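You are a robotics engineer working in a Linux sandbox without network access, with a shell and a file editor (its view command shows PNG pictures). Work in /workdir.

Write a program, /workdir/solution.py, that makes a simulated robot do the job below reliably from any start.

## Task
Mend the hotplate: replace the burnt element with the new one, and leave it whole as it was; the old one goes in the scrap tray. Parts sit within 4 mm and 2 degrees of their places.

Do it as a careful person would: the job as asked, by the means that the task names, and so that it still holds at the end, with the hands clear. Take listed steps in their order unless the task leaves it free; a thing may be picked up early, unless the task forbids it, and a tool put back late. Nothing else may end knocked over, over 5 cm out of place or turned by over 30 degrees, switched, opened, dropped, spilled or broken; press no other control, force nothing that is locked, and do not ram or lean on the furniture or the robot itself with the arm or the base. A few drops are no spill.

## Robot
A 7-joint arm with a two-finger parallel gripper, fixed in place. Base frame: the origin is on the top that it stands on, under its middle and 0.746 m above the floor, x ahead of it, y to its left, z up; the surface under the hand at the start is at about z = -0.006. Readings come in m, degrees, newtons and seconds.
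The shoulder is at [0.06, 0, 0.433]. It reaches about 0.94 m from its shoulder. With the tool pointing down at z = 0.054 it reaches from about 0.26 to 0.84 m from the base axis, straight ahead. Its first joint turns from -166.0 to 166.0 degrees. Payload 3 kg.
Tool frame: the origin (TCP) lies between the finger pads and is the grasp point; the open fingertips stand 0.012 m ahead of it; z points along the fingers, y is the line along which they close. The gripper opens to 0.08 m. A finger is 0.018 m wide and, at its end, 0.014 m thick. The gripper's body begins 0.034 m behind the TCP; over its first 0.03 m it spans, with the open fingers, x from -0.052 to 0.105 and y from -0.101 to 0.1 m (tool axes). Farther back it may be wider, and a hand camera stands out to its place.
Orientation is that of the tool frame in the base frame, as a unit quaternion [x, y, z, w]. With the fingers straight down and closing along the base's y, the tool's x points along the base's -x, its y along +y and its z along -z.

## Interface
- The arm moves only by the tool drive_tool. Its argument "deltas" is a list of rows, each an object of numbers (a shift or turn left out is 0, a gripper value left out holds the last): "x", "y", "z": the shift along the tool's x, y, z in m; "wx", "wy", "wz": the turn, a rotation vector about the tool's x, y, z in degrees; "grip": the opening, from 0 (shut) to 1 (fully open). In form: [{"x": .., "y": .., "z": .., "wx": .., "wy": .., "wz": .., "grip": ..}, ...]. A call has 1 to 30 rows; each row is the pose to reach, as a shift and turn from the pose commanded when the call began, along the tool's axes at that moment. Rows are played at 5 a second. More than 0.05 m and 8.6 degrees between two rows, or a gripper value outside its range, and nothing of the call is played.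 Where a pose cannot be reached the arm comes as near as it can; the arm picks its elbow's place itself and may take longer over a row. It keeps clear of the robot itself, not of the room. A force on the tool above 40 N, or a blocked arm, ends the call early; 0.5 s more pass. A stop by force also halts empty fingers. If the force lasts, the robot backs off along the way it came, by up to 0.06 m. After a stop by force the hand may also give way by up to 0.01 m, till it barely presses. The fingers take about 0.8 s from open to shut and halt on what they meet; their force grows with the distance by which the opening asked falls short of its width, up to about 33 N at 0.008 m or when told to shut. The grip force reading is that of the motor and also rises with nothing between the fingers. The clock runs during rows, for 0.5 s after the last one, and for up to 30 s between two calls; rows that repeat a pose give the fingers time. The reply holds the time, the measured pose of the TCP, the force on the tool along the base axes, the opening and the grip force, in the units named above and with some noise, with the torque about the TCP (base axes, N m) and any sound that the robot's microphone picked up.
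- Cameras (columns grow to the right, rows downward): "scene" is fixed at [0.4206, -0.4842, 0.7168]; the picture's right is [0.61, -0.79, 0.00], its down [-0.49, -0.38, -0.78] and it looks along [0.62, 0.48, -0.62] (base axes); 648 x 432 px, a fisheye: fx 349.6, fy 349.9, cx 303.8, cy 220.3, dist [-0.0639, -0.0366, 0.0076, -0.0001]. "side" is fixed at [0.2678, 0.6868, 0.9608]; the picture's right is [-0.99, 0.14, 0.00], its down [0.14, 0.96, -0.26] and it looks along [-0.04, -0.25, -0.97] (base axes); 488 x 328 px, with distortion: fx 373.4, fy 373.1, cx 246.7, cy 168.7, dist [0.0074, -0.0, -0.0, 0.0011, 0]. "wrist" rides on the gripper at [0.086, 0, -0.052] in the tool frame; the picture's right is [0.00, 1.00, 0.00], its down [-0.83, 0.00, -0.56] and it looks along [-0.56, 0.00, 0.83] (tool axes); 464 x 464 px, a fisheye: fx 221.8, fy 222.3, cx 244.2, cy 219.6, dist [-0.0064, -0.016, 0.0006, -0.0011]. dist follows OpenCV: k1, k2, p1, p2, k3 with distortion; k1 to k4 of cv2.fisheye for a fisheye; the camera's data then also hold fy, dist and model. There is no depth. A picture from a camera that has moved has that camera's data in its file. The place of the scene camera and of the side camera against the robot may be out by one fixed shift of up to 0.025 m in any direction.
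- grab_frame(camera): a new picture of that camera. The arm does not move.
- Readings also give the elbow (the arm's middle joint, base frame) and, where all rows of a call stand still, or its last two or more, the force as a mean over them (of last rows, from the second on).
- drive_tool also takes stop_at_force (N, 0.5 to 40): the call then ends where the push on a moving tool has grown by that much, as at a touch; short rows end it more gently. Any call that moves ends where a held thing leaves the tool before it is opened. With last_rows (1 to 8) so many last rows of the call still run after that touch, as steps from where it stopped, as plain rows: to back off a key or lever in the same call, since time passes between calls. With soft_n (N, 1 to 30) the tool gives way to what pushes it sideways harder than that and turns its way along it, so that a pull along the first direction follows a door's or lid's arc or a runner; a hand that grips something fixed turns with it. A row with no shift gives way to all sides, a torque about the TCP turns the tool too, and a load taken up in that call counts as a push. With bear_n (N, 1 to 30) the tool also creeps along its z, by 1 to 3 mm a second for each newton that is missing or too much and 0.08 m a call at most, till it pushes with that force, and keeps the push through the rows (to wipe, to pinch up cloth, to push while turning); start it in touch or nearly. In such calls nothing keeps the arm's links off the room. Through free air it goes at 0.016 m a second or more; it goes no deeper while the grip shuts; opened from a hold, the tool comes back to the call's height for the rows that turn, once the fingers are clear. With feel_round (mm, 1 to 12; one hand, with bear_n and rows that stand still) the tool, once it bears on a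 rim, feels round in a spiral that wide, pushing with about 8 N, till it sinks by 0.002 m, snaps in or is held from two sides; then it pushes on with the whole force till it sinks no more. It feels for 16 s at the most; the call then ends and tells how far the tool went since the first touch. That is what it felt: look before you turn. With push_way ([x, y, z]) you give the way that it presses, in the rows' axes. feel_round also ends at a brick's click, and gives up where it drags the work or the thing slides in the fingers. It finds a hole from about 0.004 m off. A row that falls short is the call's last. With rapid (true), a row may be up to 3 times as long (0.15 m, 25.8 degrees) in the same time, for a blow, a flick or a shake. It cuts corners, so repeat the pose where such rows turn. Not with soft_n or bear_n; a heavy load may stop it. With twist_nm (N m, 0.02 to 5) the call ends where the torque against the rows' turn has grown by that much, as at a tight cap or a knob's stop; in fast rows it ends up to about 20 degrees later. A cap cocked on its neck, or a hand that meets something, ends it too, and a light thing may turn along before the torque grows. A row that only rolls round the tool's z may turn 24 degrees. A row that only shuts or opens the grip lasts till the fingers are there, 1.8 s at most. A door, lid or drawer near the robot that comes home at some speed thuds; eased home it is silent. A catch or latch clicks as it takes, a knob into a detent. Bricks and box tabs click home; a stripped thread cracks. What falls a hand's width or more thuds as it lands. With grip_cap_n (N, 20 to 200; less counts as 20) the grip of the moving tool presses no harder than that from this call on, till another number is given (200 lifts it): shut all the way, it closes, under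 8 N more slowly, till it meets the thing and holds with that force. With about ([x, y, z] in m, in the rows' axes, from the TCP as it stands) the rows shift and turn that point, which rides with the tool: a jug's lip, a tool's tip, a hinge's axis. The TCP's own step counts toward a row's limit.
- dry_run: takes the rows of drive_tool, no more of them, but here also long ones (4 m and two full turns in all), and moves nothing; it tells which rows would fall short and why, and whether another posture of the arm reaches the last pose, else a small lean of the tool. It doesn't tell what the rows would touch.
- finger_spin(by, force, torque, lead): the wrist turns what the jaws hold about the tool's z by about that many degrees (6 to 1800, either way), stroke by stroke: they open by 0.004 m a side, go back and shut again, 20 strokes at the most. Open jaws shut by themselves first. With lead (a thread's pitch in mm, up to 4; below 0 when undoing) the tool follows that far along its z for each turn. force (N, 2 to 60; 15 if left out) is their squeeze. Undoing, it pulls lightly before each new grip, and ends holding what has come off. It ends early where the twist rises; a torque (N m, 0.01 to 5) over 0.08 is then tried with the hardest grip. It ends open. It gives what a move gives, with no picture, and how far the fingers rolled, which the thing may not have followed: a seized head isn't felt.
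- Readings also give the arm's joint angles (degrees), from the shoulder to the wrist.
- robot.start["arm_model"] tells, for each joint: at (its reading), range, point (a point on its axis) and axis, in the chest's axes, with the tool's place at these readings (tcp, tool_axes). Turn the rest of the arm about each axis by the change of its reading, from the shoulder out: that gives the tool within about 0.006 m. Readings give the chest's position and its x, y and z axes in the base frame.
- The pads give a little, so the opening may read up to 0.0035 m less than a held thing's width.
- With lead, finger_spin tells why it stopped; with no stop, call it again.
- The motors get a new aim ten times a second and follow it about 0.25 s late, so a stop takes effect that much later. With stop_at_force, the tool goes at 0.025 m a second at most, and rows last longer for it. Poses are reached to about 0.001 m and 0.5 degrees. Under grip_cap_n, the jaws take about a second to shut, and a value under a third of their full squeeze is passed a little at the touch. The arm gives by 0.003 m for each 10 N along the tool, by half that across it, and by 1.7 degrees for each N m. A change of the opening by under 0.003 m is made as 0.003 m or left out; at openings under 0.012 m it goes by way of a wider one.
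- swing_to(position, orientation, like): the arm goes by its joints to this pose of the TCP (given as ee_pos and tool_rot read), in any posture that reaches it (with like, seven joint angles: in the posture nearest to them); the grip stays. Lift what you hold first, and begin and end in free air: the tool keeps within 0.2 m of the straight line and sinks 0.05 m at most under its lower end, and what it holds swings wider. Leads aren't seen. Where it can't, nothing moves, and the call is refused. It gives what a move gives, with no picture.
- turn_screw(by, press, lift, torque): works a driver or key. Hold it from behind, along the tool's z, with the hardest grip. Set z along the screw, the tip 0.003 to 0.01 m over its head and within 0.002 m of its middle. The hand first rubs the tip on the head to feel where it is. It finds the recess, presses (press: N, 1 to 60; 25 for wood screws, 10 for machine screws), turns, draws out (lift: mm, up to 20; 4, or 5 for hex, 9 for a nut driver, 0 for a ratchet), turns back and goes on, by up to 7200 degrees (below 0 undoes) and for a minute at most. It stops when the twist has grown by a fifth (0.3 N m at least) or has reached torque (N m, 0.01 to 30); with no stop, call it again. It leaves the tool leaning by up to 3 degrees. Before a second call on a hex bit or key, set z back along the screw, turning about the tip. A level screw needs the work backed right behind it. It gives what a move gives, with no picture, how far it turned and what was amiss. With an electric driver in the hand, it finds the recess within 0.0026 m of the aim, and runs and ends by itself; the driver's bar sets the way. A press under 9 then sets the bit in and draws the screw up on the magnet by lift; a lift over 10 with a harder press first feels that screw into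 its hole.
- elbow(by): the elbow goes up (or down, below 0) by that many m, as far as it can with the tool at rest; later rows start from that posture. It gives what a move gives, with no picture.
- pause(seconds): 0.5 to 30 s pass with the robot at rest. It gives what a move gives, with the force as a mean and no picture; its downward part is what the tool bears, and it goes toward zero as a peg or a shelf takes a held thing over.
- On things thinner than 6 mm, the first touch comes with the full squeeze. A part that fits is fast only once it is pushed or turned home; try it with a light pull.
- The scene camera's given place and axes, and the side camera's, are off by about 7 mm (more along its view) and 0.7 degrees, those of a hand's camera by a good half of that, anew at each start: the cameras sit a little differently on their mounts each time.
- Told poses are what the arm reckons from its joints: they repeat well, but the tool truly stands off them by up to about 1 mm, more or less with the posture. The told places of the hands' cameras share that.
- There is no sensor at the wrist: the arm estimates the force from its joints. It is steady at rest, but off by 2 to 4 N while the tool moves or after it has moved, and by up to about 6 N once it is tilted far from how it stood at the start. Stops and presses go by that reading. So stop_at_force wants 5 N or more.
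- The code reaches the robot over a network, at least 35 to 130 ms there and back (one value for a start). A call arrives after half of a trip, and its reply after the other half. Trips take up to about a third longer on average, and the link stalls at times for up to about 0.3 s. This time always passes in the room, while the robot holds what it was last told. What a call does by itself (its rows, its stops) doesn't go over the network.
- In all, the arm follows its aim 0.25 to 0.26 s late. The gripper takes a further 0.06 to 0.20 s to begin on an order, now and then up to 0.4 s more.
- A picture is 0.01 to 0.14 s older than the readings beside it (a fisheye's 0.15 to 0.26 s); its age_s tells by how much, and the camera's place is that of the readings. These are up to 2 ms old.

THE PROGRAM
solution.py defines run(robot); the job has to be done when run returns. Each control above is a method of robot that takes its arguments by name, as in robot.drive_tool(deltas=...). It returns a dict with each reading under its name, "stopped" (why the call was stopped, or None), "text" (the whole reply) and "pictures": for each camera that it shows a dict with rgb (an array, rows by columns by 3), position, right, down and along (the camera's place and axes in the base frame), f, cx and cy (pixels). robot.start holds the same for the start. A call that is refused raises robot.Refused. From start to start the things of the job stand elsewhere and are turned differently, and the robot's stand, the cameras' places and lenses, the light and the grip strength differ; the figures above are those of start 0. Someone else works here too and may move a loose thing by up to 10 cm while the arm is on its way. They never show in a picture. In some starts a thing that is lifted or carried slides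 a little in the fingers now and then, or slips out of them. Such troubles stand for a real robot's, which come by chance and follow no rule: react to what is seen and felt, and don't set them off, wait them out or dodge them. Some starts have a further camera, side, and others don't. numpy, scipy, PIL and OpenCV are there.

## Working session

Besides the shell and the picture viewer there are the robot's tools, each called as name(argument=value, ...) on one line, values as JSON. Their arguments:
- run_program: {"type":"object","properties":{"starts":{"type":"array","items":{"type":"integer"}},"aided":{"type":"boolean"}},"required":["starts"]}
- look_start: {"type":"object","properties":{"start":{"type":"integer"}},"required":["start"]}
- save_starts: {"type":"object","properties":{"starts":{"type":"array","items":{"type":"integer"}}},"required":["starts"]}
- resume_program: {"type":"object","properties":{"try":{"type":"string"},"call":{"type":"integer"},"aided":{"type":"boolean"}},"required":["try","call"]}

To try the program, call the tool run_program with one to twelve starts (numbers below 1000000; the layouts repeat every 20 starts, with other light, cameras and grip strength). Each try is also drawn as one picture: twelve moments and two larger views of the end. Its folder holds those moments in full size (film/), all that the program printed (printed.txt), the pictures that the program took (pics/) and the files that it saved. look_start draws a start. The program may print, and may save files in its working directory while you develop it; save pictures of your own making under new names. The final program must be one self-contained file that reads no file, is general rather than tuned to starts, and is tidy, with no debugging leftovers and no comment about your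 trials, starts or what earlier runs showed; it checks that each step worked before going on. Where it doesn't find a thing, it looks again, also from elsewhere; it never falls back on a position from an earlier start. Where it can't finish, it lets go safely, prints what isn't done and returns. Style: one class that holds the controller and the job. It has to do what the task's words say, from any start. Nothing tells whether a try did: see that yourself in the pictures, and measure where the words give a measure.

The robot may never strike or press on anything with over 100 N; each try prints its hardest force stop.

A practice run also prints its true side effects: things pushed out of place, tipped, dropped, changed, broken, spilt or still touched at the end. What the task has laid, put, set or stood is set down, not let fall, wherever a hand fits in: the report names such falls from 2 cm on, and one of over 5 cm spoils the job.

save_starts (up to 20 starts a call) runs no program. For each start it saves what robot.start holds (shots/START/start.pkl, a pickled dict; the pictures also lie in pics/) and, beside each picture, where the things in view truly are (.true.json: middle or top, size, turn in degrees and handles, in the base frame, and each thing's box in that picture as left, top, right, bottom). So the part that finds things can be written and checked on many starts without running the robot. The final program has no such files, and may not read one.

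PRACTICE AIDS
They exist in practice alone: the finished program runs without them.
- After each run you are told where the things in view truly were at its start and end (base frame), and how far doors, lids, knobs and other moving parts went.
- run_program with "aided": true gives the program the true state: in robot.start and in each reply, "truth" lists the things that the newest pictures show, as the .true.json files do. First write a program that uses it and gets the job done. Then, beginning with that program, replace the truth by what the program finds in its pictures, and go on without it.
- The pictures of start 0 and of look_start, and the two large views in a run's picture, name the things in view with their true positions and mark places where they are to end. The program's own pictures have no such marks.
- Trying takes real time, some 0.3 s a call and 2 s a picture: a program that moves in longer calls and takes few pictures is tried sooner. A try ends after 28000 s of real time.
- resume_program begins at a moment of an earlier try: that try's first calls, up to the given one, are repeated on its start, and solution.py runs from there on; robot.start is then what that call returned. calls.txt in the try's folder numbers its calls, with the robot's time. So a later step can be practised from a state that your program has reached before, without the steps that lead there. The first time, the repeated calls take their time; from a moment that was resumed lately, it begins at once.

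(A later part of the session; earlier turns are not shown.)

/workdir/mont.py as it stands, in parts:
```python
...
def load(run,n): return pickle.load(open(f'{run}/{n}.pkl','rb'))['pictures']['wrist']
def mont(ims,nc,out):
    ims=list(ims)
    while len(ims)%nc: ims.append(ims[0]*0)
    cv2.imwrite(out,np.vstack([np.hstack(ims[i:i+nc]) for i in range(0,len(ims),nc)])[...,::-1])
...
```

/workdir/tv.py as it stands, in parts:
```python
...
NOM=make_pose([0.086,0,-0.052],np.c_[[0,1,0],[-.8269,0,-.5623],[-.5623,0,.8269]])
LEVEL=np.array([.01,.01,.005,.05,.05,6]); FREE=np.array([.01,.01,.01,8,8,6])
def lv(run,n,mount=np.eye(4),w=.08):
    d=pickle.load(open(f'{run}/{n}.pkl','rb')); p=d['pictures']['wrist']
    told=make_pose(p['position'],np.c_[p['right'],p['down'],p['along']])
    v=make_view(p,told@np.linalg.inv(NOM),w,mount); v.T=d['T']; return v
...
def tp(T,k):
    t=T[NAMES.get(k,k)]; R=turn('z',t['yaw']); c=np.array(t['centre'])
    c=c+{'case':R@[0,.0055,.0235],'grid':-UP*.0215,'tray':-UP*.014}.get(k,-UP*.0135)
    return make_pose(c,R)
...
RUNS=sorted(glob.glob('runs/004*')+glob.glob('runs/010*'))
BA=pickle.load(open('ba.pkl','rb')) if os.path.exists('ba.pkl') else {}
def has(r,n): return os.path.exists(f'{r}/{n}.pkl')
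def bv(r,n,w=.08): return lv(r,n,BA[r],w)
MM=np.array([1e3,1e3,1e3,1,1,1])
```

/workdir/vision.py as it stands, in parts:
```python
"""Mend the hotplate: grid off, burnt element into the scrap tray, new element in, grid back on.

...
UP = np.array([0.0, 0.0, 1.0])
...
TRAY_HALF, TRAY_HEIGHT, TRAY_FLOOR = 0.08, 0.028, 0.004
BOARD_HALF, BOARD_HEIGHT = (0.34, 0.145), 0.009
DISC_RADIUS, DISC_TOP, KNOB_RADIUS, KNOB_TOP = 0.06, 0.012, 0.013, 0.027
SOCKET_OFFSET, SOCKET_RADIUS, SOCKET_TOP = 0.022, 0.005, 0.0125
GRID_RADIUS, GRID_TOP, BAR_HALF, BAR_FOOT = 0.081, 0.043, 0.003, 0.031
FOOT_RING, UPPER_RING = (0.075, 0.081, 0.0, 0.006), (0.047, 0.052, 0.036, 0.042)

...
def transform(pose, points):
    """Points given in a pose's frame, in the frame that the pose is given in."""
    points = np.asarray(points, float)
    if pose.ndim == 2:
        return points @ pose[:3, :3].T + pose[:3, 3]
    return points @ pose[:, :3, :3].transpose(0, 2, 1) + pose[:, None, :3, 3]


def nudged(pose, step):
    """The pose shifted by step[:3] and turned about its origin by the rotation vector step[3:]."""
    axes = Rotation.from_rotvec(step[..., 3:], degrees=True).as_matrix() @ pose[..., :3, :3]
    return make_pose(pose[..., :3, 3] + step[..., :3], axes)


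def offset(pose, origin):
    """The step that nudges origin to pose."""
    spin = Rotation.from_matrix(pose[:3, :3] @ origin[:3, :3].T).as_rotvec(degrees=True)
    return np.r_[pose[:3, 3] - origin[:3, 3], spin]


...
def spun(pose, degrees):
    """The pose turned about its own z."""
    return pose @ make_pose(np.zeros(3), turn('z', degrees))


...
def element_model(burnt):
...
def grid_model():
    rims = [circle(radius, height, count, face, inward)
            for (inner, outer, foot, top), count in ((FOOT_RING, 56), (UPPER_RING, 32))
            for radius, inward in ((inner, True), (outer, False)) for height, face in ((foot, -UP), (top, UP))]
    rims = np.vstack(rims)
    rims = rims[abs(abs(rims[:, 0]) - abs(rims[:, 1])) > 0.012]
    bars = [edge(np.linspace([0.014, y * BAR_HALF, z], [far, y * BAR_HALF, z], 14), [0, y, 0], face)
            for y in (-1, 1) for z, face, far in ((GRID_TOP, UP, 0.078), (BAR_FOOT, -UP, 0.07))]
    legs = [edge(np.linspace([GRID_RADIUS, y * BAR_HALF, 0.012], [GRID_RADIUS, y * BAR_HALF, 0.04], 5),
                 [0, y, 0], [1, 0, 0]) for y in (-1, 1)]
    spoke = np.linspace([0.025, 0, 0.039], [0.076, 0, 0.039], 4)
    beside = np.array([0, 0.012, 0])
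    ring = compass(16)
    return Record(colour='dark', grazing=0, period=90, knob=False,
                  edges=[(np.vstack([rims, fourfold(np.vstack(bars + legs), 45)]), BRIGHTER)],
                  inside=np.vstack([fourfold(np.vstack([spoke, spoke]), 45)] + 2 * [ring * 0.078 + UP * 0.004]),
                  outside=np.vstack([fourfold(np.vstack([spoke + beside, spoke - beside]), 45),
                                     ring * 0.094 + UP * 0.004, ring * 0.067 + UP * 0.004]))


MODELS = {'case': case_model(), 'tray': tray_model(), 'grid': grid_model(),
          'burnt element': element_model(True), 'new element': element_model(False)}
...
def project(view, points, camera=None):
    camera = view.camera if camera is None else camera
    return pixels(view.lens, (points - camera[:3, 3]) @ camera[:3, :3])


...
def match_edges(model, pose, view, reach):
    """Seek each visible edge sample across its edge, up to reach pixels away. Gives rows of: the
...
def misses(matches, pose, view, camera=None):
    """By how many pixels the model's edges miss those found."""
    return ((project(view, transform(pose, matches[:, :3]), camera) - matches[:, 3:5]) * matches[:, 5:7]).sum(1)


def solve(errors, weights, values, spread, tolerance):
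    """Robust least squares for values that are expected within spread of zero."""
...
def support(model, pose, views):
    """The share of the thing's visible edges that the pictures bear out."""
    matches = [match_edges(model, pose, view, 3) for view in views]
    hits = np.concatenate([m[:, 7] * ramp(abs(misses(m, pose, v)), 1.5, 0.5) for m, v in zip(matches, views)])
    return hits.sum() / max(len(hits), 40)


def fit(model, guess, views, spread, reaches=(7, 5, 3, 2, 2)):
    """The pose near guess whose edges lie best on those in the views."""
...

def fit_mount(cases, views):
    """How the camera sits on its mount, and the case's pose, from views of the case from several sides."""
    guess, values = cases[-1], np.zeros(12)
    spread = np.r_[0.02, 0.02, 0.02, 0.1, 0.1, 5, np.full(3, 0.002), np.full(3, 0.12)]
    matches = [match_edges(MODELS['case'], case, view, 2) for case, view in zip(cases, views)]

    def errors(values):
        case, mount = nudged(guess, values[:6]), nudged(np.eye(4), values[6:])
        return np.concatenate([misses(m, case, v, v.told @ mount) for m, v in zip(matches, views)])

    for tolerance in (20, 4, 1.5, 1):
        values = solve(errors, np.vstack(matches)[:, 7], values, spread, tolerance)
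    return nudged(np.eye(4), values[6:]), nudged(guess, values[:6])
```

```bash
cd /workdir && python - <<'E'
s=open('/workdir/vision.py').read()
i=s.index('def fit_mount')
s=s[:i]+'''def fit_mount(guess, views):
    """How the camera sits on its mount, and the case's pose, from views of the case from several sides."""
    model, values = MODELS['case'], np.zeros(12)
    spread = np.r_[0.01, 0.01, 0.01, 0.05, 0.05, 5, np.full(3, 0.002), np.full(3, 0.12)]
    matches = [match_edges(model, fit(model, guess, [view], spread[:6]), view, 2) for view in views]

    def errors(values):
        case, mount = nudged(guess, values[:6]), nudged(np.eye(4), values[6:])
        return np.concatenate([misses(m, case, v, v.told @ mount) for m, v in zip(matches, views)])

    for tolerance in (20, 4, 1.5, 1):
        values = solve(errors, np.vstack(matches)[:, 7], values, spread, tolerance)
    return nudged(np.eye(4), values[6:]), nudged(guess, values[:6])
'''
open('/workdir/vision.py','w').write(s)
E
cat > t1.py <<'E'
from tv import *
import sys
m=MODELS['case']; A=[]; M={}
for r in RUNS:
    names=[n for n in 'c0 c1 c2 c3 c4 g0 b0 o w0 n4 n6 p2'.split() if has(r,n)]
    vs=[bv(r,n) for n in names]; t=tp(vs[4].T,'case')
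    mount,c=fit_mount(t,vs[:6]); M[r]=mount
    for v in vs: v.camera=v.told@mount
    S=np.array([.01,.01,.0005,.05,.05,6])
    e=np.array([offset(fit(m,c,[v],S),c) for v in vs])*MM
    z=np.array([offset(fit(m,c,[v],LEVEL),c)[2] for v in vs])*1e3
    A.append(offset(c,t)*MM)
    print(r[5:],offset(mount,BA[r])*MM,A[-1][[0,1,2,5]],'xy',np.hypot(e[:,0],e[:,1]).round(1),'yaw',abs(e[:,5]).max().round(2),'z',abs(z).max().round(1))
print(np.mean(A,0),np.std(A,0))
pickle.dump(M,open('mounts.pkl','wb'))
E
python t1.py
```

```text
004_start0 [ 0.37 -0.12  2.79 -0.14  0.02  0.  ] [-0.34  0.87 -1.41 -0.37] xy [0.3 0.4 0.4 0.7 0.2 0.2 0.3 0.5 0.3 0.1 0.2 0.8] yaw 0.28 z 0.8
004_start1 [ 0.17  0.36  1.1  -0.06  0.03  0.04] [ 0.62 -0.44 -0.04 -0.35] xy [0.4 0.3 0.2 0.1 0.2 0.2 0.4 0.9 0.4 0.7 0.3 0.5] yaw 0.16 z 1.2
004_start10 [-1.45  0.35  2.75 -0.03  0.21  0.42] [ 0.01  0.14 -2.2   0.04] xy [0.5 0.3 0.5 0.1 0.7 0.7 3.1 6.7 2.6 2.3 2.7 0.3] yaw 0.68 z 2.3
004_start13 [-0.75  0.36  2.35 -0.03  0.13  0.21] [-0.77 -0.81 -3.05  0.08] xy [0.2 0.1 0.3 0.3 0.2 0.5 0.7 0.3 0.7 0.4 0.7 0.4] yaw 0.26 z 0.9
004_start14 [ 0.72 -0.37  2.48 -0.09 -0.2   0.12] [ 0.25 -0.52 -1.58 -0.79] xy [0.3 0.2 0.5 0.4 0.2 0.6 0.6 0.2 0.6 0.6 0.5 0.7] yaw 0.24 z 0.7
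004_start15 [ 0.35 -0.12  2.14 -0.1  -0.11  0.02] [-0.13 -0.23 -1.6   0.21] xy [0.2 0.1 0.3 0.5 0.2 0.2 0.4 0.4 0.5 1.  0.3 0.5] yaw 0.1 z 1.2
004_start2 [-0.66 -0.8   1.84 -0.16  0.16 -0.09] [ 0.13  0.2  -0.33  0.43] xy [0.5 0.2 0.1 0.2 0.2 0.2 0.1 2.9 1.3 1.4 1.4 0.4] yaw 0.21 z 1.2
004_start3 [ 0.62  1.18  1.76  0.17 -0.13  0.3 ] [ 0.19 -0.22 -1.26 -0.37] xy [0.7 0.3 0.1 0.5 0.3 0.4 0.9 0.7 0.9 0.6 0.7 1. ] yaw 0.27 z 0.8
004_start7 [-0.1   0.64  1.22  0.07 -0.04  0.06] [-0.14 -0.75 -0.73 -0.16] xy [0.3 0.4 0.5 0.3 0.3 0.4 1.7 6.6 3.8 0.9 1.4 0.7] yaw 2.27 z 1.3
004_start9 [ 1.89  0.63  1.4   0.12 -0.49  0.09] [ 0.42 -0.72 -0.72 -0.67] xy [1.7 0.6 0.3 0.5 0.2 0.3 0.9 0.9 1.1 1.2 0.4 0.2] yaw 0.27 z 2.3
010_start14 [ 0.93 -0.11  1.49 -0.07 -0.24  0.12] [ 0.39 -0.32 -1.52 -0.82] xy [0.3 0.2 0.2 0.6 0.1 0.5] yaw 0.21 z 0.5
010_start22 [-0.52 -0.19  1.75 -0.12  0.16 -0.11] [ 0.31  0.05 -1.24  0.57] xy [0.4 0.1 0.3 0.3 0.  0.4 0.7 0.1 0.6 0.5 0.7 0.4] yaw 0.27 z 0.9
010_start24 [-0.03  0.27  1.56 -0.05  0.06 -0.02] [-0.4   0.56 -2.04  0.1 ] xy [0.1 0.5 0.2 0.6 0.2 0.4 0.6 0.8 0.8 1.3 0.6 0.5] yaw 0.35 z 1.0
010_start25 [ 1.4   1.17  2.46  0.08 -0.15  0.04] [-1.03  0.31 -2.19 -0.39] xy [0.3 0.1 0.2 0.3 0.  0.7 1.1 0.6 1.  1.2 1.3 1.3] yaw 0.24 z 1.2
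010_start26 [ 0.21  0.23  2.47 -0.15 -0.03 -0.12] [ 0.21  0.47 -1.59  0.12] xy [0.5 0.2 0.4 0.7 0.2 0.1 0.5 0.4 2.1 1.4 1.6 0.5] yaw 0.55 z 1.2
010_start27 [-0.29  0.4   2.75  0.02 -0.01  0.3 ] [-0.27 -0.21 -1.34 -0.33] xy [0.9 0.3 0.4 0.2 0.4 0.2 0.7 0.4 0.4 0.6 0.4 0.3] yaw 0.16 z 0.5
010_start28 [ 0.26 -0.46  2.9  -0.18  0.06  0.02] [-1.59 -0.13 -3.22 -0.32] xy [0.5 0.5 0.8 0.4 0.2 0.5 0.4 0.9 0.5 0.7 0.7] yaw 0.42 z 1.0
010_start30 [-0.11  0.78  1.47  0.03  0.12  0.12] [ 0.35 -0.23 -1.13  0.3 ] xy [2.3 0.4 0.2 0.9 0.1 0.3 1.2 0.6 0.5 1.  0.6 0.7] yaw 0.31 z 1.5
010_start31 [-0.73  0.24  1.73 -0.05  0.26 -0.29] [ 0.51  0.92 -1.34  0.23] xy [0.1 0.3 0.3 0.7 0.1 0.3 0.7 0.3 0.4] yaw 0.33 z 1.2
010_start36 [ 1.22  1.71  2.82  0.28 -0.17  0.08] [-0.58 -0.1  -1.62 -0.41] xy [0.5 0.2 0.1 0.5 0.1 0.8 1.3 0.3 1.2 1.1 0.9 1.1] yaw 0.32 z 1.0
010_start37 [ 2.26  0.7   3.03  0.09 -0.31 -0.17] [-0.3  -0.71 -1.71  0.02] xy [0.2 0.1 0.3 0.7 0.1 0.4 4.7 3.  3.8 3.6 3.6 3.6] yaw 0.42 z 1.3
010_start39 [ 1.72  0.82  2.75  0.09 -0.4   0.18] [ 0.06 -0.45 -1.2  -0.3 ] xy [0.3 0.2 0.1 0.5 0.  0.7 0.9 0.5 0.9] yaw 0.3 z 1.6
[-0.09 -0.11 -1.5   0.    0.   -0.14] [0.53 0.49 0.73 0.02 0.02 0.37]
```

```bash
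cd /workdir && cat > t4.py <<'E'
from tv import *
import vision
m=MODELS['case']
D=[]
for r in RUNS:
    vs=[bv(r,n) for n in 'c0 c1 c2 c3 c4 g0'.split()]; t=tp(vs[4].T,'case')
    D.append((vs,t,[match_edges(m, fit(m,t,[v],LEVEL), v, 2) for v in vs],BA[r]))
for sh,sb,sr in [(1e-7,1e-5,.12),(.001,1e-5,.12),(1e-7,1,.12),(.001,1,.12),(1e-7,1e-5,.4),(1e-7,1,.4)]:
    A=[]
    for vs,t,ms,ba in D:
        spread=np.r_[0.01, 0.01, 0.01, 0.05, 0.05, 5, np.full(3, 0.004), np.full(3, sr),sh,sb]; x=np.zeros(14)
        def errors(x):
            c,mo=nudged(t,x[:6]),nudged(np.eye(4),x[6:12]); k=np.r_[[1+x[12]/.096]*2,np.ones(6)]
            return np.concatenate([misses(a*k,c,v,v.told@mo)+x[13] for a,v in zip(ms,vs)])
        for tol in (20,4,1.5,1,.6): x=solve(errors,np.vstack(ms)[:,7],x,spread,tol)
        A.append(np.r_[x[:3]*1e3,x[6:12]*MM,x[12]*1e3,x[13],np.median(abs(errors(x)))])
    print(np.mean(A,0),'\n   sd',np.std(A,0))
E
python t4.py
```

```text
[-0.09 -0.11 -1.53  1.44  1.92  2.98 -0.21  0.05 -0.02  0.    0.    0.24] 
   sd [0.53 0.51 0.76 2.33 2.69 3.45 0.19 0.16 0.12 0.   0.   0.04]
[-0.12 -0.11 -1.71  1.47  1.65  1.98 -0.27  0.05 -0.02  0.55 -0.    0.23] 
   sd [0.52 0.48 0.76 2.36 2.71 3.44 0.19 0.15 0.12 0.42 0.   0.03]
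[-0.1  -0.1  -1.76  1.48  1.79  2.61 -0.24  0.04 -0.03  0.    0.25  0.23] 
   sd [0.52 0.49 0.8  2.36 2.71 3.43 0.19 0.15 0.12 0.   0.25 0.03]
[-0.12 -0.11 -1.66  1.49  1.64  1.83 -0.28  0.04 -0.02  0.73 -0.11  0.22] 
   sd [0.52 0.48 0.78 2.37 2.73 3.42 0.18 0.16 0.12 0.64 0.34 0.03]
[-0.07 -0.07 -1.57  1.26  1.57  2.94 -0.32  0.1  -0.09  0.    0.    0.23] 
   sd [0.52 0.49 0.7  2.3  2.52 3.4  0.28 0.34 0.32 0.   0.   0.04]
[-0.09 -0.07 -1.89  1.26  1.35  2.5  -0.36  0.1  -0.07  0.    0.33  0.22] 
   sd [0.51 0.48 0.69 2.3  2.52 3.43 0.3  0.34 0.29 0.   0.17 0.03]
```

```bash
cd /workdir && cat >> tv.py <<'E'
MO=pickle.load(open('mounts.pkl','rb'))
def ev(r,n,w=.08):
    m=MO[r].copy(); m[:3,3]-=NOM[:3,:3].T@[0,0,.0015]
    return lv(r,n,m,w)
E
cat > t3.py <<'E'
from tv import *; from mont import mont; from cam import gam
ims=[]
for r,n,g in [('runs/010_start22','n1',1),('runs/010_start22','n4',1),('runs/010_start27','n4',1),('runs/010_start22','p1',.6),('runs/010_start22','p2',.6),('runs/010_start27','n6',1)]:
    v=ev(r,n); im=gam(v.lens['rgb'],g)
    im=im[120:380,114:374] if n[0]=='n' else im[40:400,64:424]
    ims.append(cv2.resize(im,(640,640),interpolation=cv2.INTER_CUBIC))
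mont(ims,3,'pics/m.png')
E
python t3.py
```

```text
(no output)
```

View /workdir/pics/m.png

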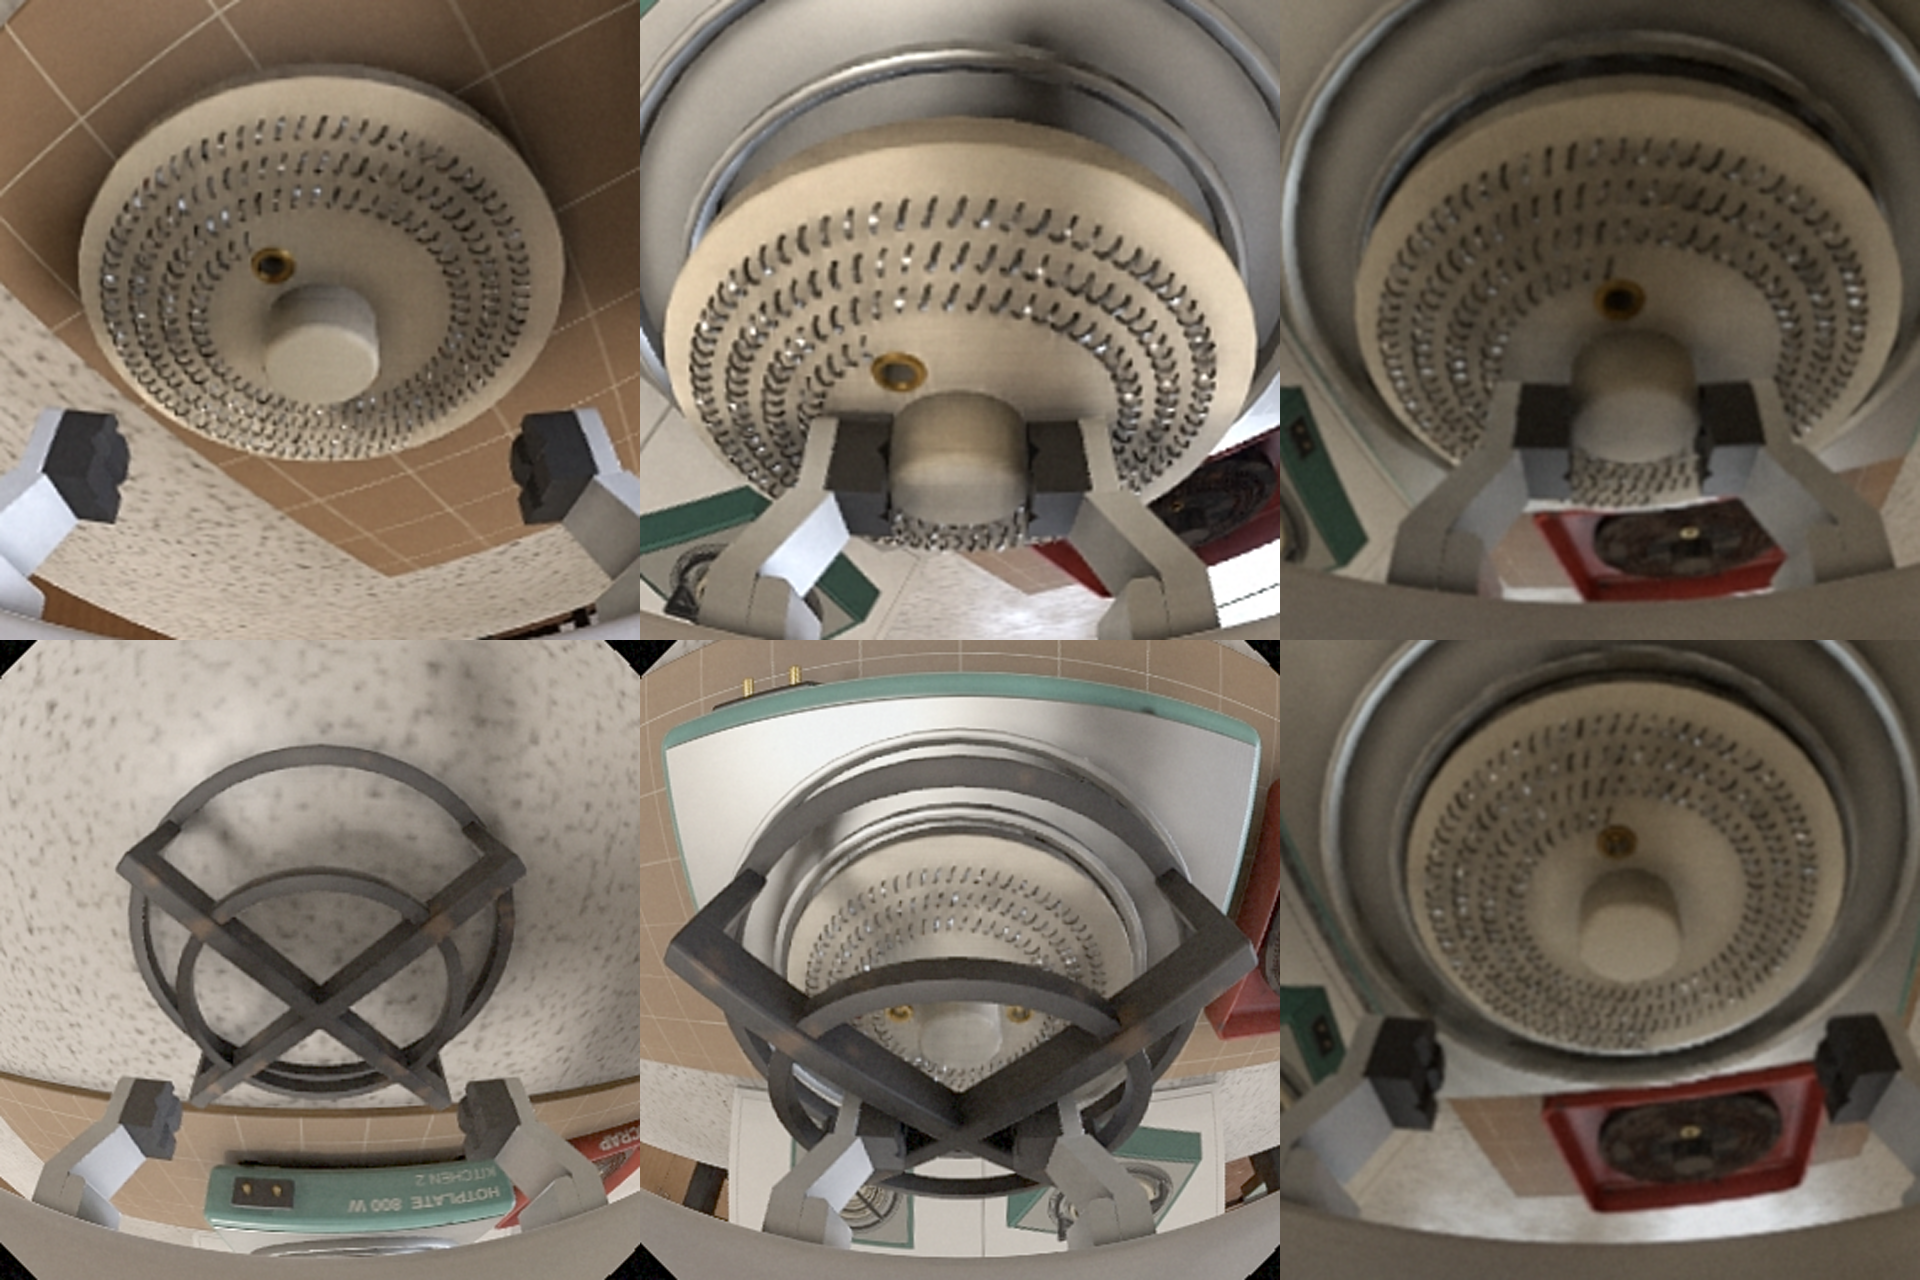

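```bash
cd /workdir && cat > t3.py <<'E'
from tv import *; from mont import mont; from cam import gam
ims=[]
r='runs/010_start22'
def rect(v,t,o,ex,ey,h=.1):
    a=np.arange(-h,h,h/320)[:640]; P=np.array(o)+a[None,:,None]*np.array(ex)-a[:,None,None]*np.array(ey)
    im=gam(cv2.remap(v.lens['rgb'],project(v,transform(t,P)).astype(np.float32),None,cv2.INTER_CUBIC),.6)
    im[::32,::4]=0,255,255; im[::4,::32]=0,255,255; im[320,::2]=255,0,0; im[::2,320]=255,0,0
    return im
v=ev(r,'p1'); t=spun(tp(v.T,'grid'),45)
for z in (.043,.036,.005): ims.append(rect(v,t,[0,0,z],[1,0,0],[0,1,0]))
e=transform(np.linalg.inv(t),v.camera[:3,3]); print(e)
ims.append(rect(v,t,[0,.0035*np.sign(e[1]),0],[1,0,0],[0,0,1]))
v=ev(r,'n1'); t=tp(v.T,'new element'); ims.append(rect(v,t,[0,0,.011],[1,0,0],[0,1,0]))
v=ev(r,'t0'); t=tp(v.T,'tray'); ims.append(rect(v,t,[0,0,.028],[1,0,0],[0,1,0]))
mont(ims,3,'pics/m.png'); print(v.T['pan grid'],v.T['scrap tray'])
E
python t3.py
```

```text
[-0.06 -0.06  0.14]
{'name': 'pan grid', 'centre': [0.435, 0.071, 0.02], 'size': [0.162, 0.162, 0.043], 'yaw': 5.0, 'tilt': 0, 'foot_top_z': [-0.001, 0.042]} {'name': 'scrap tray', 'centre': [0.149, 0.299, 0.022], 'size': [0.16, 0.16, 0.028], 'yaw': 5.0, 'tilt': 0, 'foot_top_z': [0.008, 0.036]}
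```

View /workdir/pics/m.png

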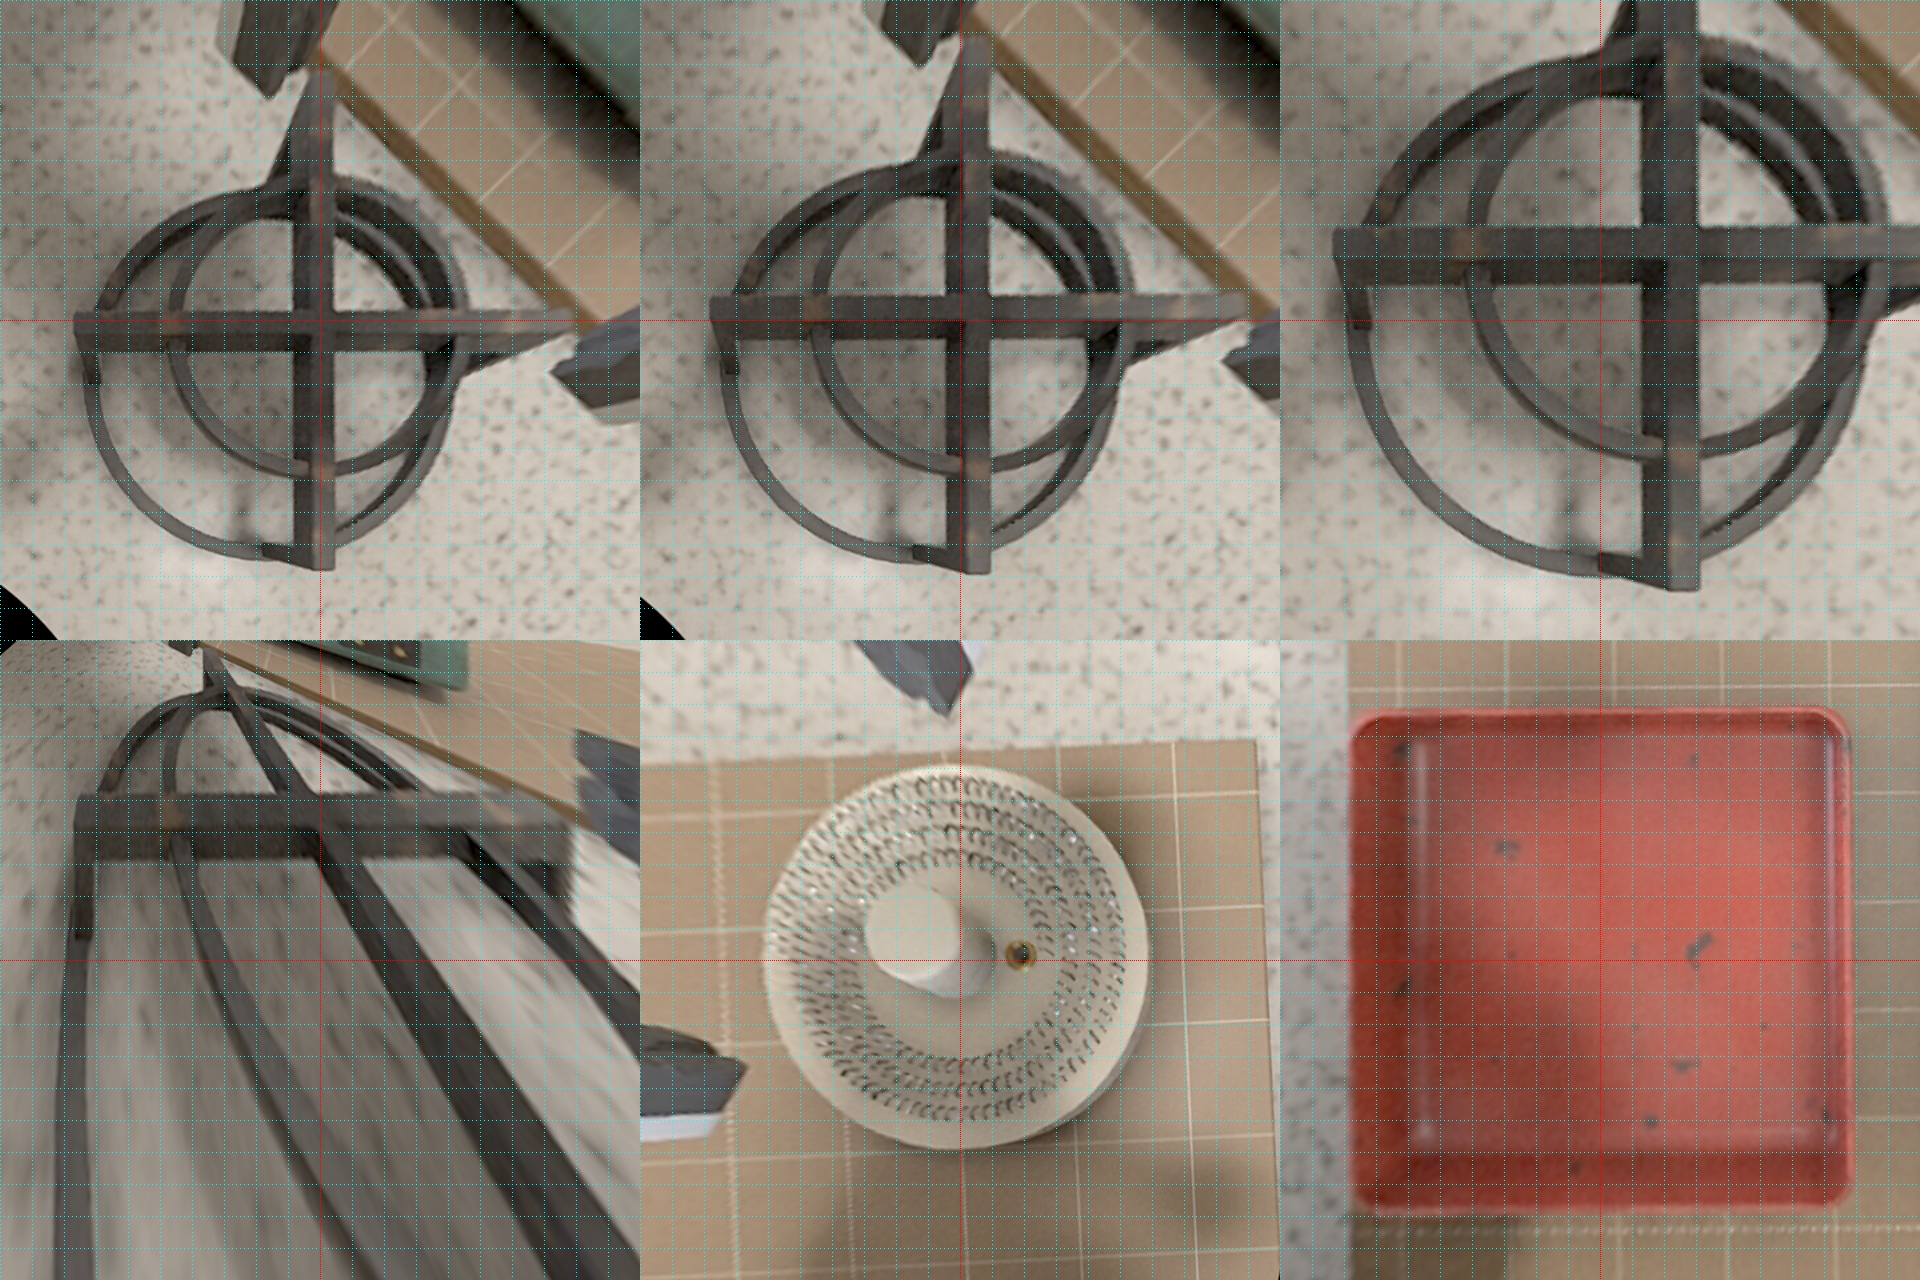

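```bash
cd /workdir && python - <<'E'
s=open('/workdir/vision.py').read()
s=s.replace("GRID_RADIUS, GRID_TOP, BAR_HALF, BAR_FOOT = 0.081, 0.043, 0.003, 0.031","GRID_RADIUS, GRID_TOP, BAR_HALF, BAR_FOOT, BAR_END = 0.081, 0.043, 0.003, 0.031, 0.078")
s=s.replace("(0.075, 0.081, 0.0, 0.006), (0.047, 0.052, 0.036, 0.042)","(0.074, 0.081, 0.0, 0.005), (0.044, 0.049, 0.034, 0.039)")
s=s.replace("np.linspace([GRID_RADIUS, y * BAR_HALF, 0.012], [GRID_RADIUS, y","np.linspace([BAR_END, y * BAR_HALF, 0.012], [BAR_END, y").replace("(GRID_TOP, UP, 0.078), (BAR_FOOT, -UP, 0.07)","(GRID_TOP, UP, 0.075), (BAR_FOOT, -UP, 0.068)")
s=s.replace("0.06, 0.012, 0.013, 0.027","0.06, 0.013, 0.013, 0.027").replace("0.022, 0.005, 0.0125","0.022, 0.005, 0.014")
open('/workdir/vision.py','w').write(s)
E
cat > dims.py <<'E'
from tv import *
import vision as V,sys
from scipy.spatial import cKDTree
def dimfit(build,names,groups,spread):
    def get(): return np.concatenate([np.atleast_1d(getattr(V,n)) for n in names]).astype(float)
    def put(x):
        i=0
        for n in names:
            k=np.size(getattr(V,n)); setattr(V,n,x[i] if k==1 else tuple(x[i:i+k])); i+=k
    def pts(): return np.vstack([r for r,_ in build().edges])[:,:3]
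    x=get()
    for it in range(5):
        put(x); m=build(); P=pts(); tree=cKDTree(P); dP=[]
        for i in range(len(x)):
            y=x.copy(); y[i]+=1e-7; put(y); dP.append((pts()-P)/1e-7)
        put(x); H=np.eye(len(x))/.001**2*30; g=np.zeros(len(x)); S=[];E=[]
        for t,vs in groups:
            p=fit(m,t,vs,spread,(4,3,2,2)); S.append(support(m,p,vs)); E.append(offset(p,t)*MM)
            J=[];e=[];w=[]
            for v in vs:
                a=match_edges(m,p,v,2); 
                if not len(a): continue
                idx=tree.query(a[:,:3])[1]; e0=misses(a,p,v); e.append(e0); w.append(a[:,7]/(1+e0**2)**2)
                J.append(np.array([(misses(np.c_[a[:,:3]+d[idx]*1e-6,a[:,3:]],p,v)-e0)/1e-6 for d in dP]+[(misses(a,nudged(p,s*1e-3),v)-e0)*1e3 for s in np.diag(spread)]).T)
            J=np.vstack(J);e=np.concatenate(e);w=np.concatenate(w); n=len(x)
            A=J.T*w@J; b=J.T@(w*e); A[n:,n:]+=np.eye(6); b[n:]+=offset(p,t)/spread
            K=A[:n,n:]@np.linalg.inv(A[n:,n:]); H+=A[:n,:n]-K@A[n:,:n]; g+=b[:n]-K@b[n:]
        print(x*1e3,np.mean(S).round(3),np.min(S).round(2),np.mean(E,0),np.std(E,0),flush=True)
        x=x-np.linalg.solve(H,g)*1.3
G=[r for r in RUNS if r.split('_')[-1] not in('start2','start7','start10')]
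sp=np.array([.003,.003,.0003,.02,.02,3])
gr=[(tp(vs[-1].T,'grid'),vs) for r in G if has(r,'p1') for vs in [[ev(r,'p0'),ev(r,'p1')]]]
dimfit(V.grid_model,['BAR_HALF','BAR_FOOT','BAR_END','GRID_TOP','FOOT_RING','UPPER_RING'],gr,sp)
gr=[(tp(vs[-1].T,'new element'),vs) for r in G if has(r,'n2') for vs in [[ev(r,'n0'),ev(r,'n1'),ev(r,'n2',.025)]]]
dimfit(lambda:V.element_model(False),'DISC_RADIUS DISC_TOP KNOB_RADIUS KNOB_TOP SOCKET_OFFSET SOCKET_RADIUS SOCKET_TOP'.split(),gr,sp)
gr=[(tp(vs[-1].T,'burnt element'),vs) for r in G if has(r,'t1') for vs in [[ev(r,'t1')]]]
dimfit(lambda:V.element_model(True),'DISC_RADIUS DISC_TOP'.split(),gr,sp)
gr=[(tp(vs[-1].T,'tray'),vs) for r in G if has(r,'t0') for vs in [[ev(r,'t0')]]]
dimfit(V.tray_model,'TRAY_HALF TRAY_HEIGHT'.split(),gr,sp)
E
python dims.py
```

```text
[ 3. 31. 78. 43. 74. 81.  0.  5. 44. 49. 34. 39.] 0.651 0.63 [ 0.61  0.64  0.08  0.   -0.   -0.07] [0.64 0.83 0.39 0.   0.   0.24]
[ 3.41 30.7  78.54 42.07 74.01 80.85  0.    6.15 44.07 48.89 34.14 39.61] 0.749 0.72 [ 0.67  0.74  0.16 -0.    0.   -0.07] [0.72 0.89 0.56 0.   0.   0.23]
[ 3.49 30.84 78.6  41.89 73.97 80.67  0.07  6.79 44.11 48.82 34.14 40.  ] 0.757 0.74 [ 0.65  0.73  0.14 -0.    0.   -0.06] [0.71 0.87 0.58 0.   0.   0.23]
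[ 3.51 31.02 78.53 41.92 73.92 80.57  0.19  7.09 44.09 48.76 34.21 40.21] 0.757 0.74 [ 0.62  0.7   0.12 -0.    0.   -0.06] [0.68 0.84 0.58 0.   0.   0.23]
[ 3.53 31.16 78.47 42.   73.86 80.5   0.32  7.27 44.07 48.71 34.31 40.35] 0.758 0.74 [ 0.6   0.67  0.09 -0.    0.   -0.06] [0.65 0.81 0.59 0.   0.   0.22]
[60. 13. 13. 27. 22.  5. 14.] 0.736 0.45 [ 0.86  0.47 -1.13 -0.    0.   -0.41] [0.83 1.14 0.46 0.   0.   1.47]
[59.66 12.08 12.82 26.26 21.61  4.82 13.44] 0.811 0.56 [ 0.62  0.55 -0.21 -0.    0.   -0.23] [0.74 0.96 0.53 0.   0.   1.68]
[59.66 11.85 12.74 26.1  21.33  4.75 13.17] 0.826 0.64 [ 0.66  0.53 -0.08 -0.   -0.   -0.26] [0.75 0.96 0.58 0.   0.   1.7 ]
[59.65 11.79 12.71 26.08 21.08  4.74 12.92] 0.834 0.65 [ 0.66  0.53 -0.03 -0.   -0.   -0.13] [0.74 0.95 0.58 0.   0.   1.59]
[59.64 11.8  12.69 26.1  20.86  4.75 12.67] 0.841 0.66 [ 0.66  0.52 -0.03 -0.   -0.    0.04] [0.74 0.94 0.58 0.   0.   1.45]
[59.64 11.8 ] 0.329 0.21 [-0.12  0.62 -0.01 -0.    0.   -0.  ] [1.05 0.79 0.06 0.   0.   0.  ]
[59.61 11.71] 0.329 0.21 [-0.11  0.58 -0.01 -0.    0.   -0.  ] [1.04 0.78 0.05 0.   0.   0.  ]
[59.6  11.62] 0.329 0.21 [-0.1   0.55 -0.01 -0.    0.   -0.  ] [1.03 0.77 0.05 0.   0.   0.  ]
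[59.59 11.54] 0.331 0.21 [-0.09  0.53 -0.01 -0.    0.   -0.  ] [1.02 0.77 0.05 0.   0.   0.  ]
[59.58 11.45] 0.331 0.22 [-0.08  0.51 -0.01 -0.    0.   -0.  ] [1.02 0.77 0.05 0.   0.   0.  ]
[80. 28.] 0.884 0.63 [-0.08  0.36  0.08  0.   -0.   -0.21] [0.86 0.64 0.26 0.   0.   0.36]
[80.06 28.09] 0.887 0.66 [-0.06  0.39  0.02  0.   -0.   -0.2 ] [0.89 0.67 0.26 0.   0.   0.35]
[80.06 28.15] 0.887 0.65 [-0.04  0.39  0.    0.   -0.   -0.19] [0.86 0.67 0.26 0.   0.   0.35]
[80.04 28.2 ] 0.888 0.65 [-0.05  0.38  0.    0.   -0.   -0.19] [0.86 0.66 0.26 0.   0.   0.35]
[80.01 28.24] 0.888 0.65 [-0.05  0.37  0.    0.   -0.   -0.19] [0.84 0.66 0.26 0.   0.   0.35]
```

```bash
cd /workdir && for s in 14 28 31 39; do echo == $s; tail -8 runs/010_start$s/log.txt | cut -c1-230; done; grep -h MOVED runs/010*/log.txt runs/004*/printed.txt | cut -c1-200 | head -20; grep -v resync runs/010_start37/log.txt | cut -c1-150 | sed -n 5,22p; cat runs/010_start22/calls.txt | head -5
```

```text
== 14
over t 26.5 pos [0.4771, -0.0825, 0.0466] err [0. 0. 0.] [-0.02 -0.16 -0.07] F [-1.0, -2.1, -4.9] T [0.27, -0.2, 0.12] w 0.029 37.8 [-9.9, 36.6, 0.0, 143.4, 6.3, -0.2, -93.0]
    pan grid [0.477, -0.082, 0.026] -13.0 0 [0.005, 0.048] hand [ 0.4771 -0.0825  0.0466] 77.0
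STOP stopped in row 9: the force on the tool passed its limit at 40 N (the readings are from after the stop); the commanded pose is now the measured one
x t 28.8 pos [0.4763, -0.0819, 0.0339] err [0. 0. 0.] [0. 0. 0.] F [-1.2, -0.2, -6.6] T [0.16, -0.35, 0.03] w 0.029 37.7 [-10.1, 39.0, 0.2, 142.4, 6.1, -1.5, -92.9]
MOVED 31.0 pan grid [0.476, -0.081, 0.073] -13.0 [0.475, -0.083, 0.013] -13.0 0 hand [0.4763, -0.0819, 0.0939]
    pan grid [0.475, -0.083, 0.013] -13.0 0 [-0.008, 0.035] hand [ 0.4763 -0.0819  0.0939] 77.0
    new element [0.77, 0.062, 0.014] -105.0 0 [0.001, 0.028] hand [ 0.4763 -0.0819  0.0939] 77.0
    burnt element [0.536, 0.176, 0.072] -13.0 0 [0.059, 0.086] hand [ 0.4763 -0.0819  0.0939] 77.0
== 28
    pan grid [-0.022, 0.448, 0.016] -88.0 0 [-0.006, 0.037] hand [-0.022  0.448  0.081] 92.0
resync [ 0.      0.0001 -0.0009]
shut t 102.0 pos [-0.022, 0.4476, 0.0365] err [ 0.  -0.4  0.5] [ 0.   -0.16 -0.06] F [1.2, -0.7, 3.3] T [0.07, -0.37, -0.1] w 0.0288 37.7 [100.3, 39.8, 0.0, 137.3, -0.7, 2.9, 9.1]
STOP stopped in row 4: the held thing left the tool; the commanded pose is now the measured one
x t 103.3 pos [-0.0216, 0.4481, 0.0995] err [0. 0. 0.] [0. 0. 0.] F [0.0, 0.3, 1.0] T [0.0, 0.29, 0.03] w 0.0 29.4 [100.0, 28.4, 0.1, 142.1, -1.0, 9.5, 9.3]
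    pan grid [-0.023, 0.451, 0.016] -88.0 0 [-0.006, 0.037] hand [-0.0216  0.4481  0.1595] 92.0
    new element [0.244, 0.457, 0.076] -88.0 0 [0.062, 0.089] hand [-0.0216  0.4481  0.1595] 92.0
    burnt element [0.228, 0.691, 0.021] -88.0 0 [0.007, 0.034] hand [-0.0216  0.4481  0.1595] 92.0
== 31
    new element [0.341, -0.043, 0.107] -123.0 0 [0.093, 0.12] hand [ 0.341 -0.043  0.118] 47.0
MOVED 71.7 new element [0.341, -0.043, 0.107] -123.0 [0.403, 0.015, 0.019] -129.0 0 hand [0.4405, 0.048, 0.1176]
HEARD thud
STOP stopped in row 5: the held thing left the tool; the commanded pose is now the measured one
x t 71.7 pos [0.4405, 0.048, 0.1176] err [0. 0. 0.] [0. 0. 0.] F [-0.2, 0.8, -0.5] T [-0.28, 0.06, 0.17] w 0.0 28.4 [28.3, 21.4, -12.5, 153.4, 38.7, 7.3, -62.0]
    pan grid [0.349, 0.323, 0.018] -136.0 0 [-0.004, 0.039] hand [0.4405 0.048  0.1776] 34.0
    new element [0.403, 0.015, 0.019] -129.0 0 [0.005, 0.032] hand [0.4405 0.048  0.1776] 34.0
    burnt element [0.695, 0.303, 0.023] -136.0 0 [0.009, 0.036] hand [0.4405 0.048  0.1776] 34.0
== 39
resync [-0.0007  0.0008  0.0003]
shut t 71.1 pos [0.2831, 0.0265, 0.0347] err [ 0.1 -0.5  0.2] [0.03 0.16 0.02] F [0.7, -0.5, 0.1] T [-0.02, 0.1, 0.08] w 0.0251 34.1 [-33.0, 39.5, 17.6, 153.2, -134.8, 15.8, 44.7]
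    new element [0.283, 0.026, 0.022] -48.0 0 [0.009, 0.036] hand [0.283  0.027  0.0345] 72.0
STOP stopped in row 5: the held thing left the tool; the commanded pose is now the measured one
x t 72.9 pos [0.2828, 0.0263, 0.122] err [0. 0. 0.] [0. 0. 0.] F [-0.4, 0.4, -0.6] T [-0.13, -0.06, -0.07] w 0.0 24.9 [-22.4, 16.1, 7.2, 165.0, -112.8, 2.2, 25.4]
    pan grid [0.254, 0.349, 0.021] -122.0 0 [0.0, 0.043] hand [0.2828 0.0263 0.182 ] 72.0
    new element [0.282, 0.025, 0.022] -46.0 0 [0.009, 0.036] hand [0.2828 0.0263 0.182 ] 72.0
    burnt element [0.561, 0.361, 0.026] -122.0 0 [0.013, 0.04] hand [0.2828 0.0263 0.182 ] 72.0
MOVED 31.0 pan grid [0.476, -0.081, 0.073] -13.0 [0.475, -0.083, 0.013] -13.0 0 hand [0.4763, -0.0819, 0.0939]
MOVED 89.3 new element [0.547, 0.101, 0.08] -137.0 [0.547, 0.102, 0.075] -137.0 0 hand [0.5465, 0.1022, 0.0926]
MOVED 92.1 new element [0.244, 0.457, 0.081] -88.0 [0.244, 0.457, 0.076] -88.0 0 hand [0.2429, 0.4569, 0.0924]
MOVED 71.7 new element [0.341, -0.043, 0.107] -123.0 [0.403, 0.015, 0.019] -129.0 0 hand [0.4405, 0.048, 0.1176]
MOVED 24.6 burnt element [0.432, -0.243, 0.078] 174.0 [0.433, -0.238, 0.078] 174.0 0 hand [0.4603, 0.0209, 0.1345]
MOVED 102.3 pan grid [0.432, -0.243, 0.148] 174.0 [0.43, -0.241, 0.091] 173.0 4 hand [0.4318, -0.2428, 0.1705]
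shut t 20.9 pos [0.4317, -0.2422, 0.1061] err [-0.3  0.8  0.1] [-0.   -0.    0.04] F [0.1, -1.8, -0.1] T [-0.04, 0.14, 0.08] w 0.0288 44.8 [-43.9, 26.
up t 22.1 pos [0.4318, -0.2425, 0.1344] err [-0.2  0.5  0.4] [ 0.11 -0.01  0.16] F [0.8, -1.5, -7.1] T [0.09, 0.11, 0.02] w 0.0288 44.8 [-46.8, 21.7, 
    pan grid [0.432, -0.242, 0.111] 174.0 0 [0.09, 0.133] hand [ 0.432 -0.243  0.134] -6.0
MOVED 24.6 burnt element [0.432, -0.243, 0.078] 174.0 [0.433, -0.238, 0.078] 174.0 0 hand [0.4603, 0.0209, 0.1345]
HEARD pop
over t 25.7 pos [0.46, 0.0205, 0.0518] err [ 0.3 -0.  -0.2] [-0.01 -0.11  0.16] F [0.5, -0.2, -5.0] T [0.02, 0.02, -0.03] w 0.0288 45.3 [-0.1, 34.8, -
    pan grid [0.46, 0.021, 0.029] 174.0 1 [0.006, 0.051] hand [0.4597 0.0205 0.052 ] -6.0
STOP stopped in row 7: the force on the tool changed by as much as was asked; the commanded pose now lies on the row's line, as far along as the tool 
set t 27.7 pos [0.4592, 0.0209, 0.0428] err [0. 0. 0.] [0. 0. 0.] F [1.1, -0.8, -4.3] T [0.16, 0.28, 0.07] w 0.0288 45.3 [0.6, 36.6, -1.9, 146.5, -20.
    pan grid [0.46, 0.021, 0.019] 174.0 0 [-0.003, 0.04] hand [0.4597 0.0205 0.104 ] -6.0
shut t 40.8 pos [0.4326, -0.2402, 0.0888] err [ 0.6  2.8 -0.7] [ 0.11 -0.01  0.04] F [0.9, 5.7, 1.0] T [0.39, 0.2, 0.05] w 0.0252 45.3 [-39.7, 29.7, 3
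up t 42.5 pos [0.4321, -0.2435, 0.1189] err [ 0.1 -0.5 -0.1] [ 0.    0.   -0.19] F [1.7, -1.1, -4.9] T [0.13, 0.21, -0.04] w 0.0252 45.7 [-42.2, 24.3,
    burnt element [0.432, -0.243, 0.108] 174.0 0 [0.094, 0.121] hand [ 0.432 -0.243  0.119] -6.0
over t 45.6 pos [0.6661, -0.2585, 0.0699] err [0. 0. 0.] [-0.01 -0.11 -0.19] F [0.1, -1.0, -2.8] T [0.09, -0.05, -0.07] w 0.0252 44.5 [-30.7, 52.6, 7.
    burnt element [0.666, -0.258, 0.059] 174.0 0 [0.045, 0.072] hand [ 0.6661 -0.2585  0.0699] -6.0
STOP stopped in row 14: the force on the tool changed by as much as was asked; the commanded pose now lies on the row's line, as far along as the tool
set t 49.0 pos [0.6667, -0.2574, 0.0346] err [0. 0. 0.] [0. 0. 0.] F [0.9, -0.7, -2.2] T [0.03, 0.18, -0.15] w 0.0252 45.1 [-30.0, 57.5, 7.2, 93.2, -1
    burnt element [0.667, -0.258, 0.024] 174.0 0 [0.01, 0.037] hand [ 0.667 -0.258  0.144] -6.0
1 0.8 s drive_tool
2 4.1 s drive_tool
3 4.2 s grab_frame
4 7.5 s drive_tool
5 7.6 s grab_frame
```

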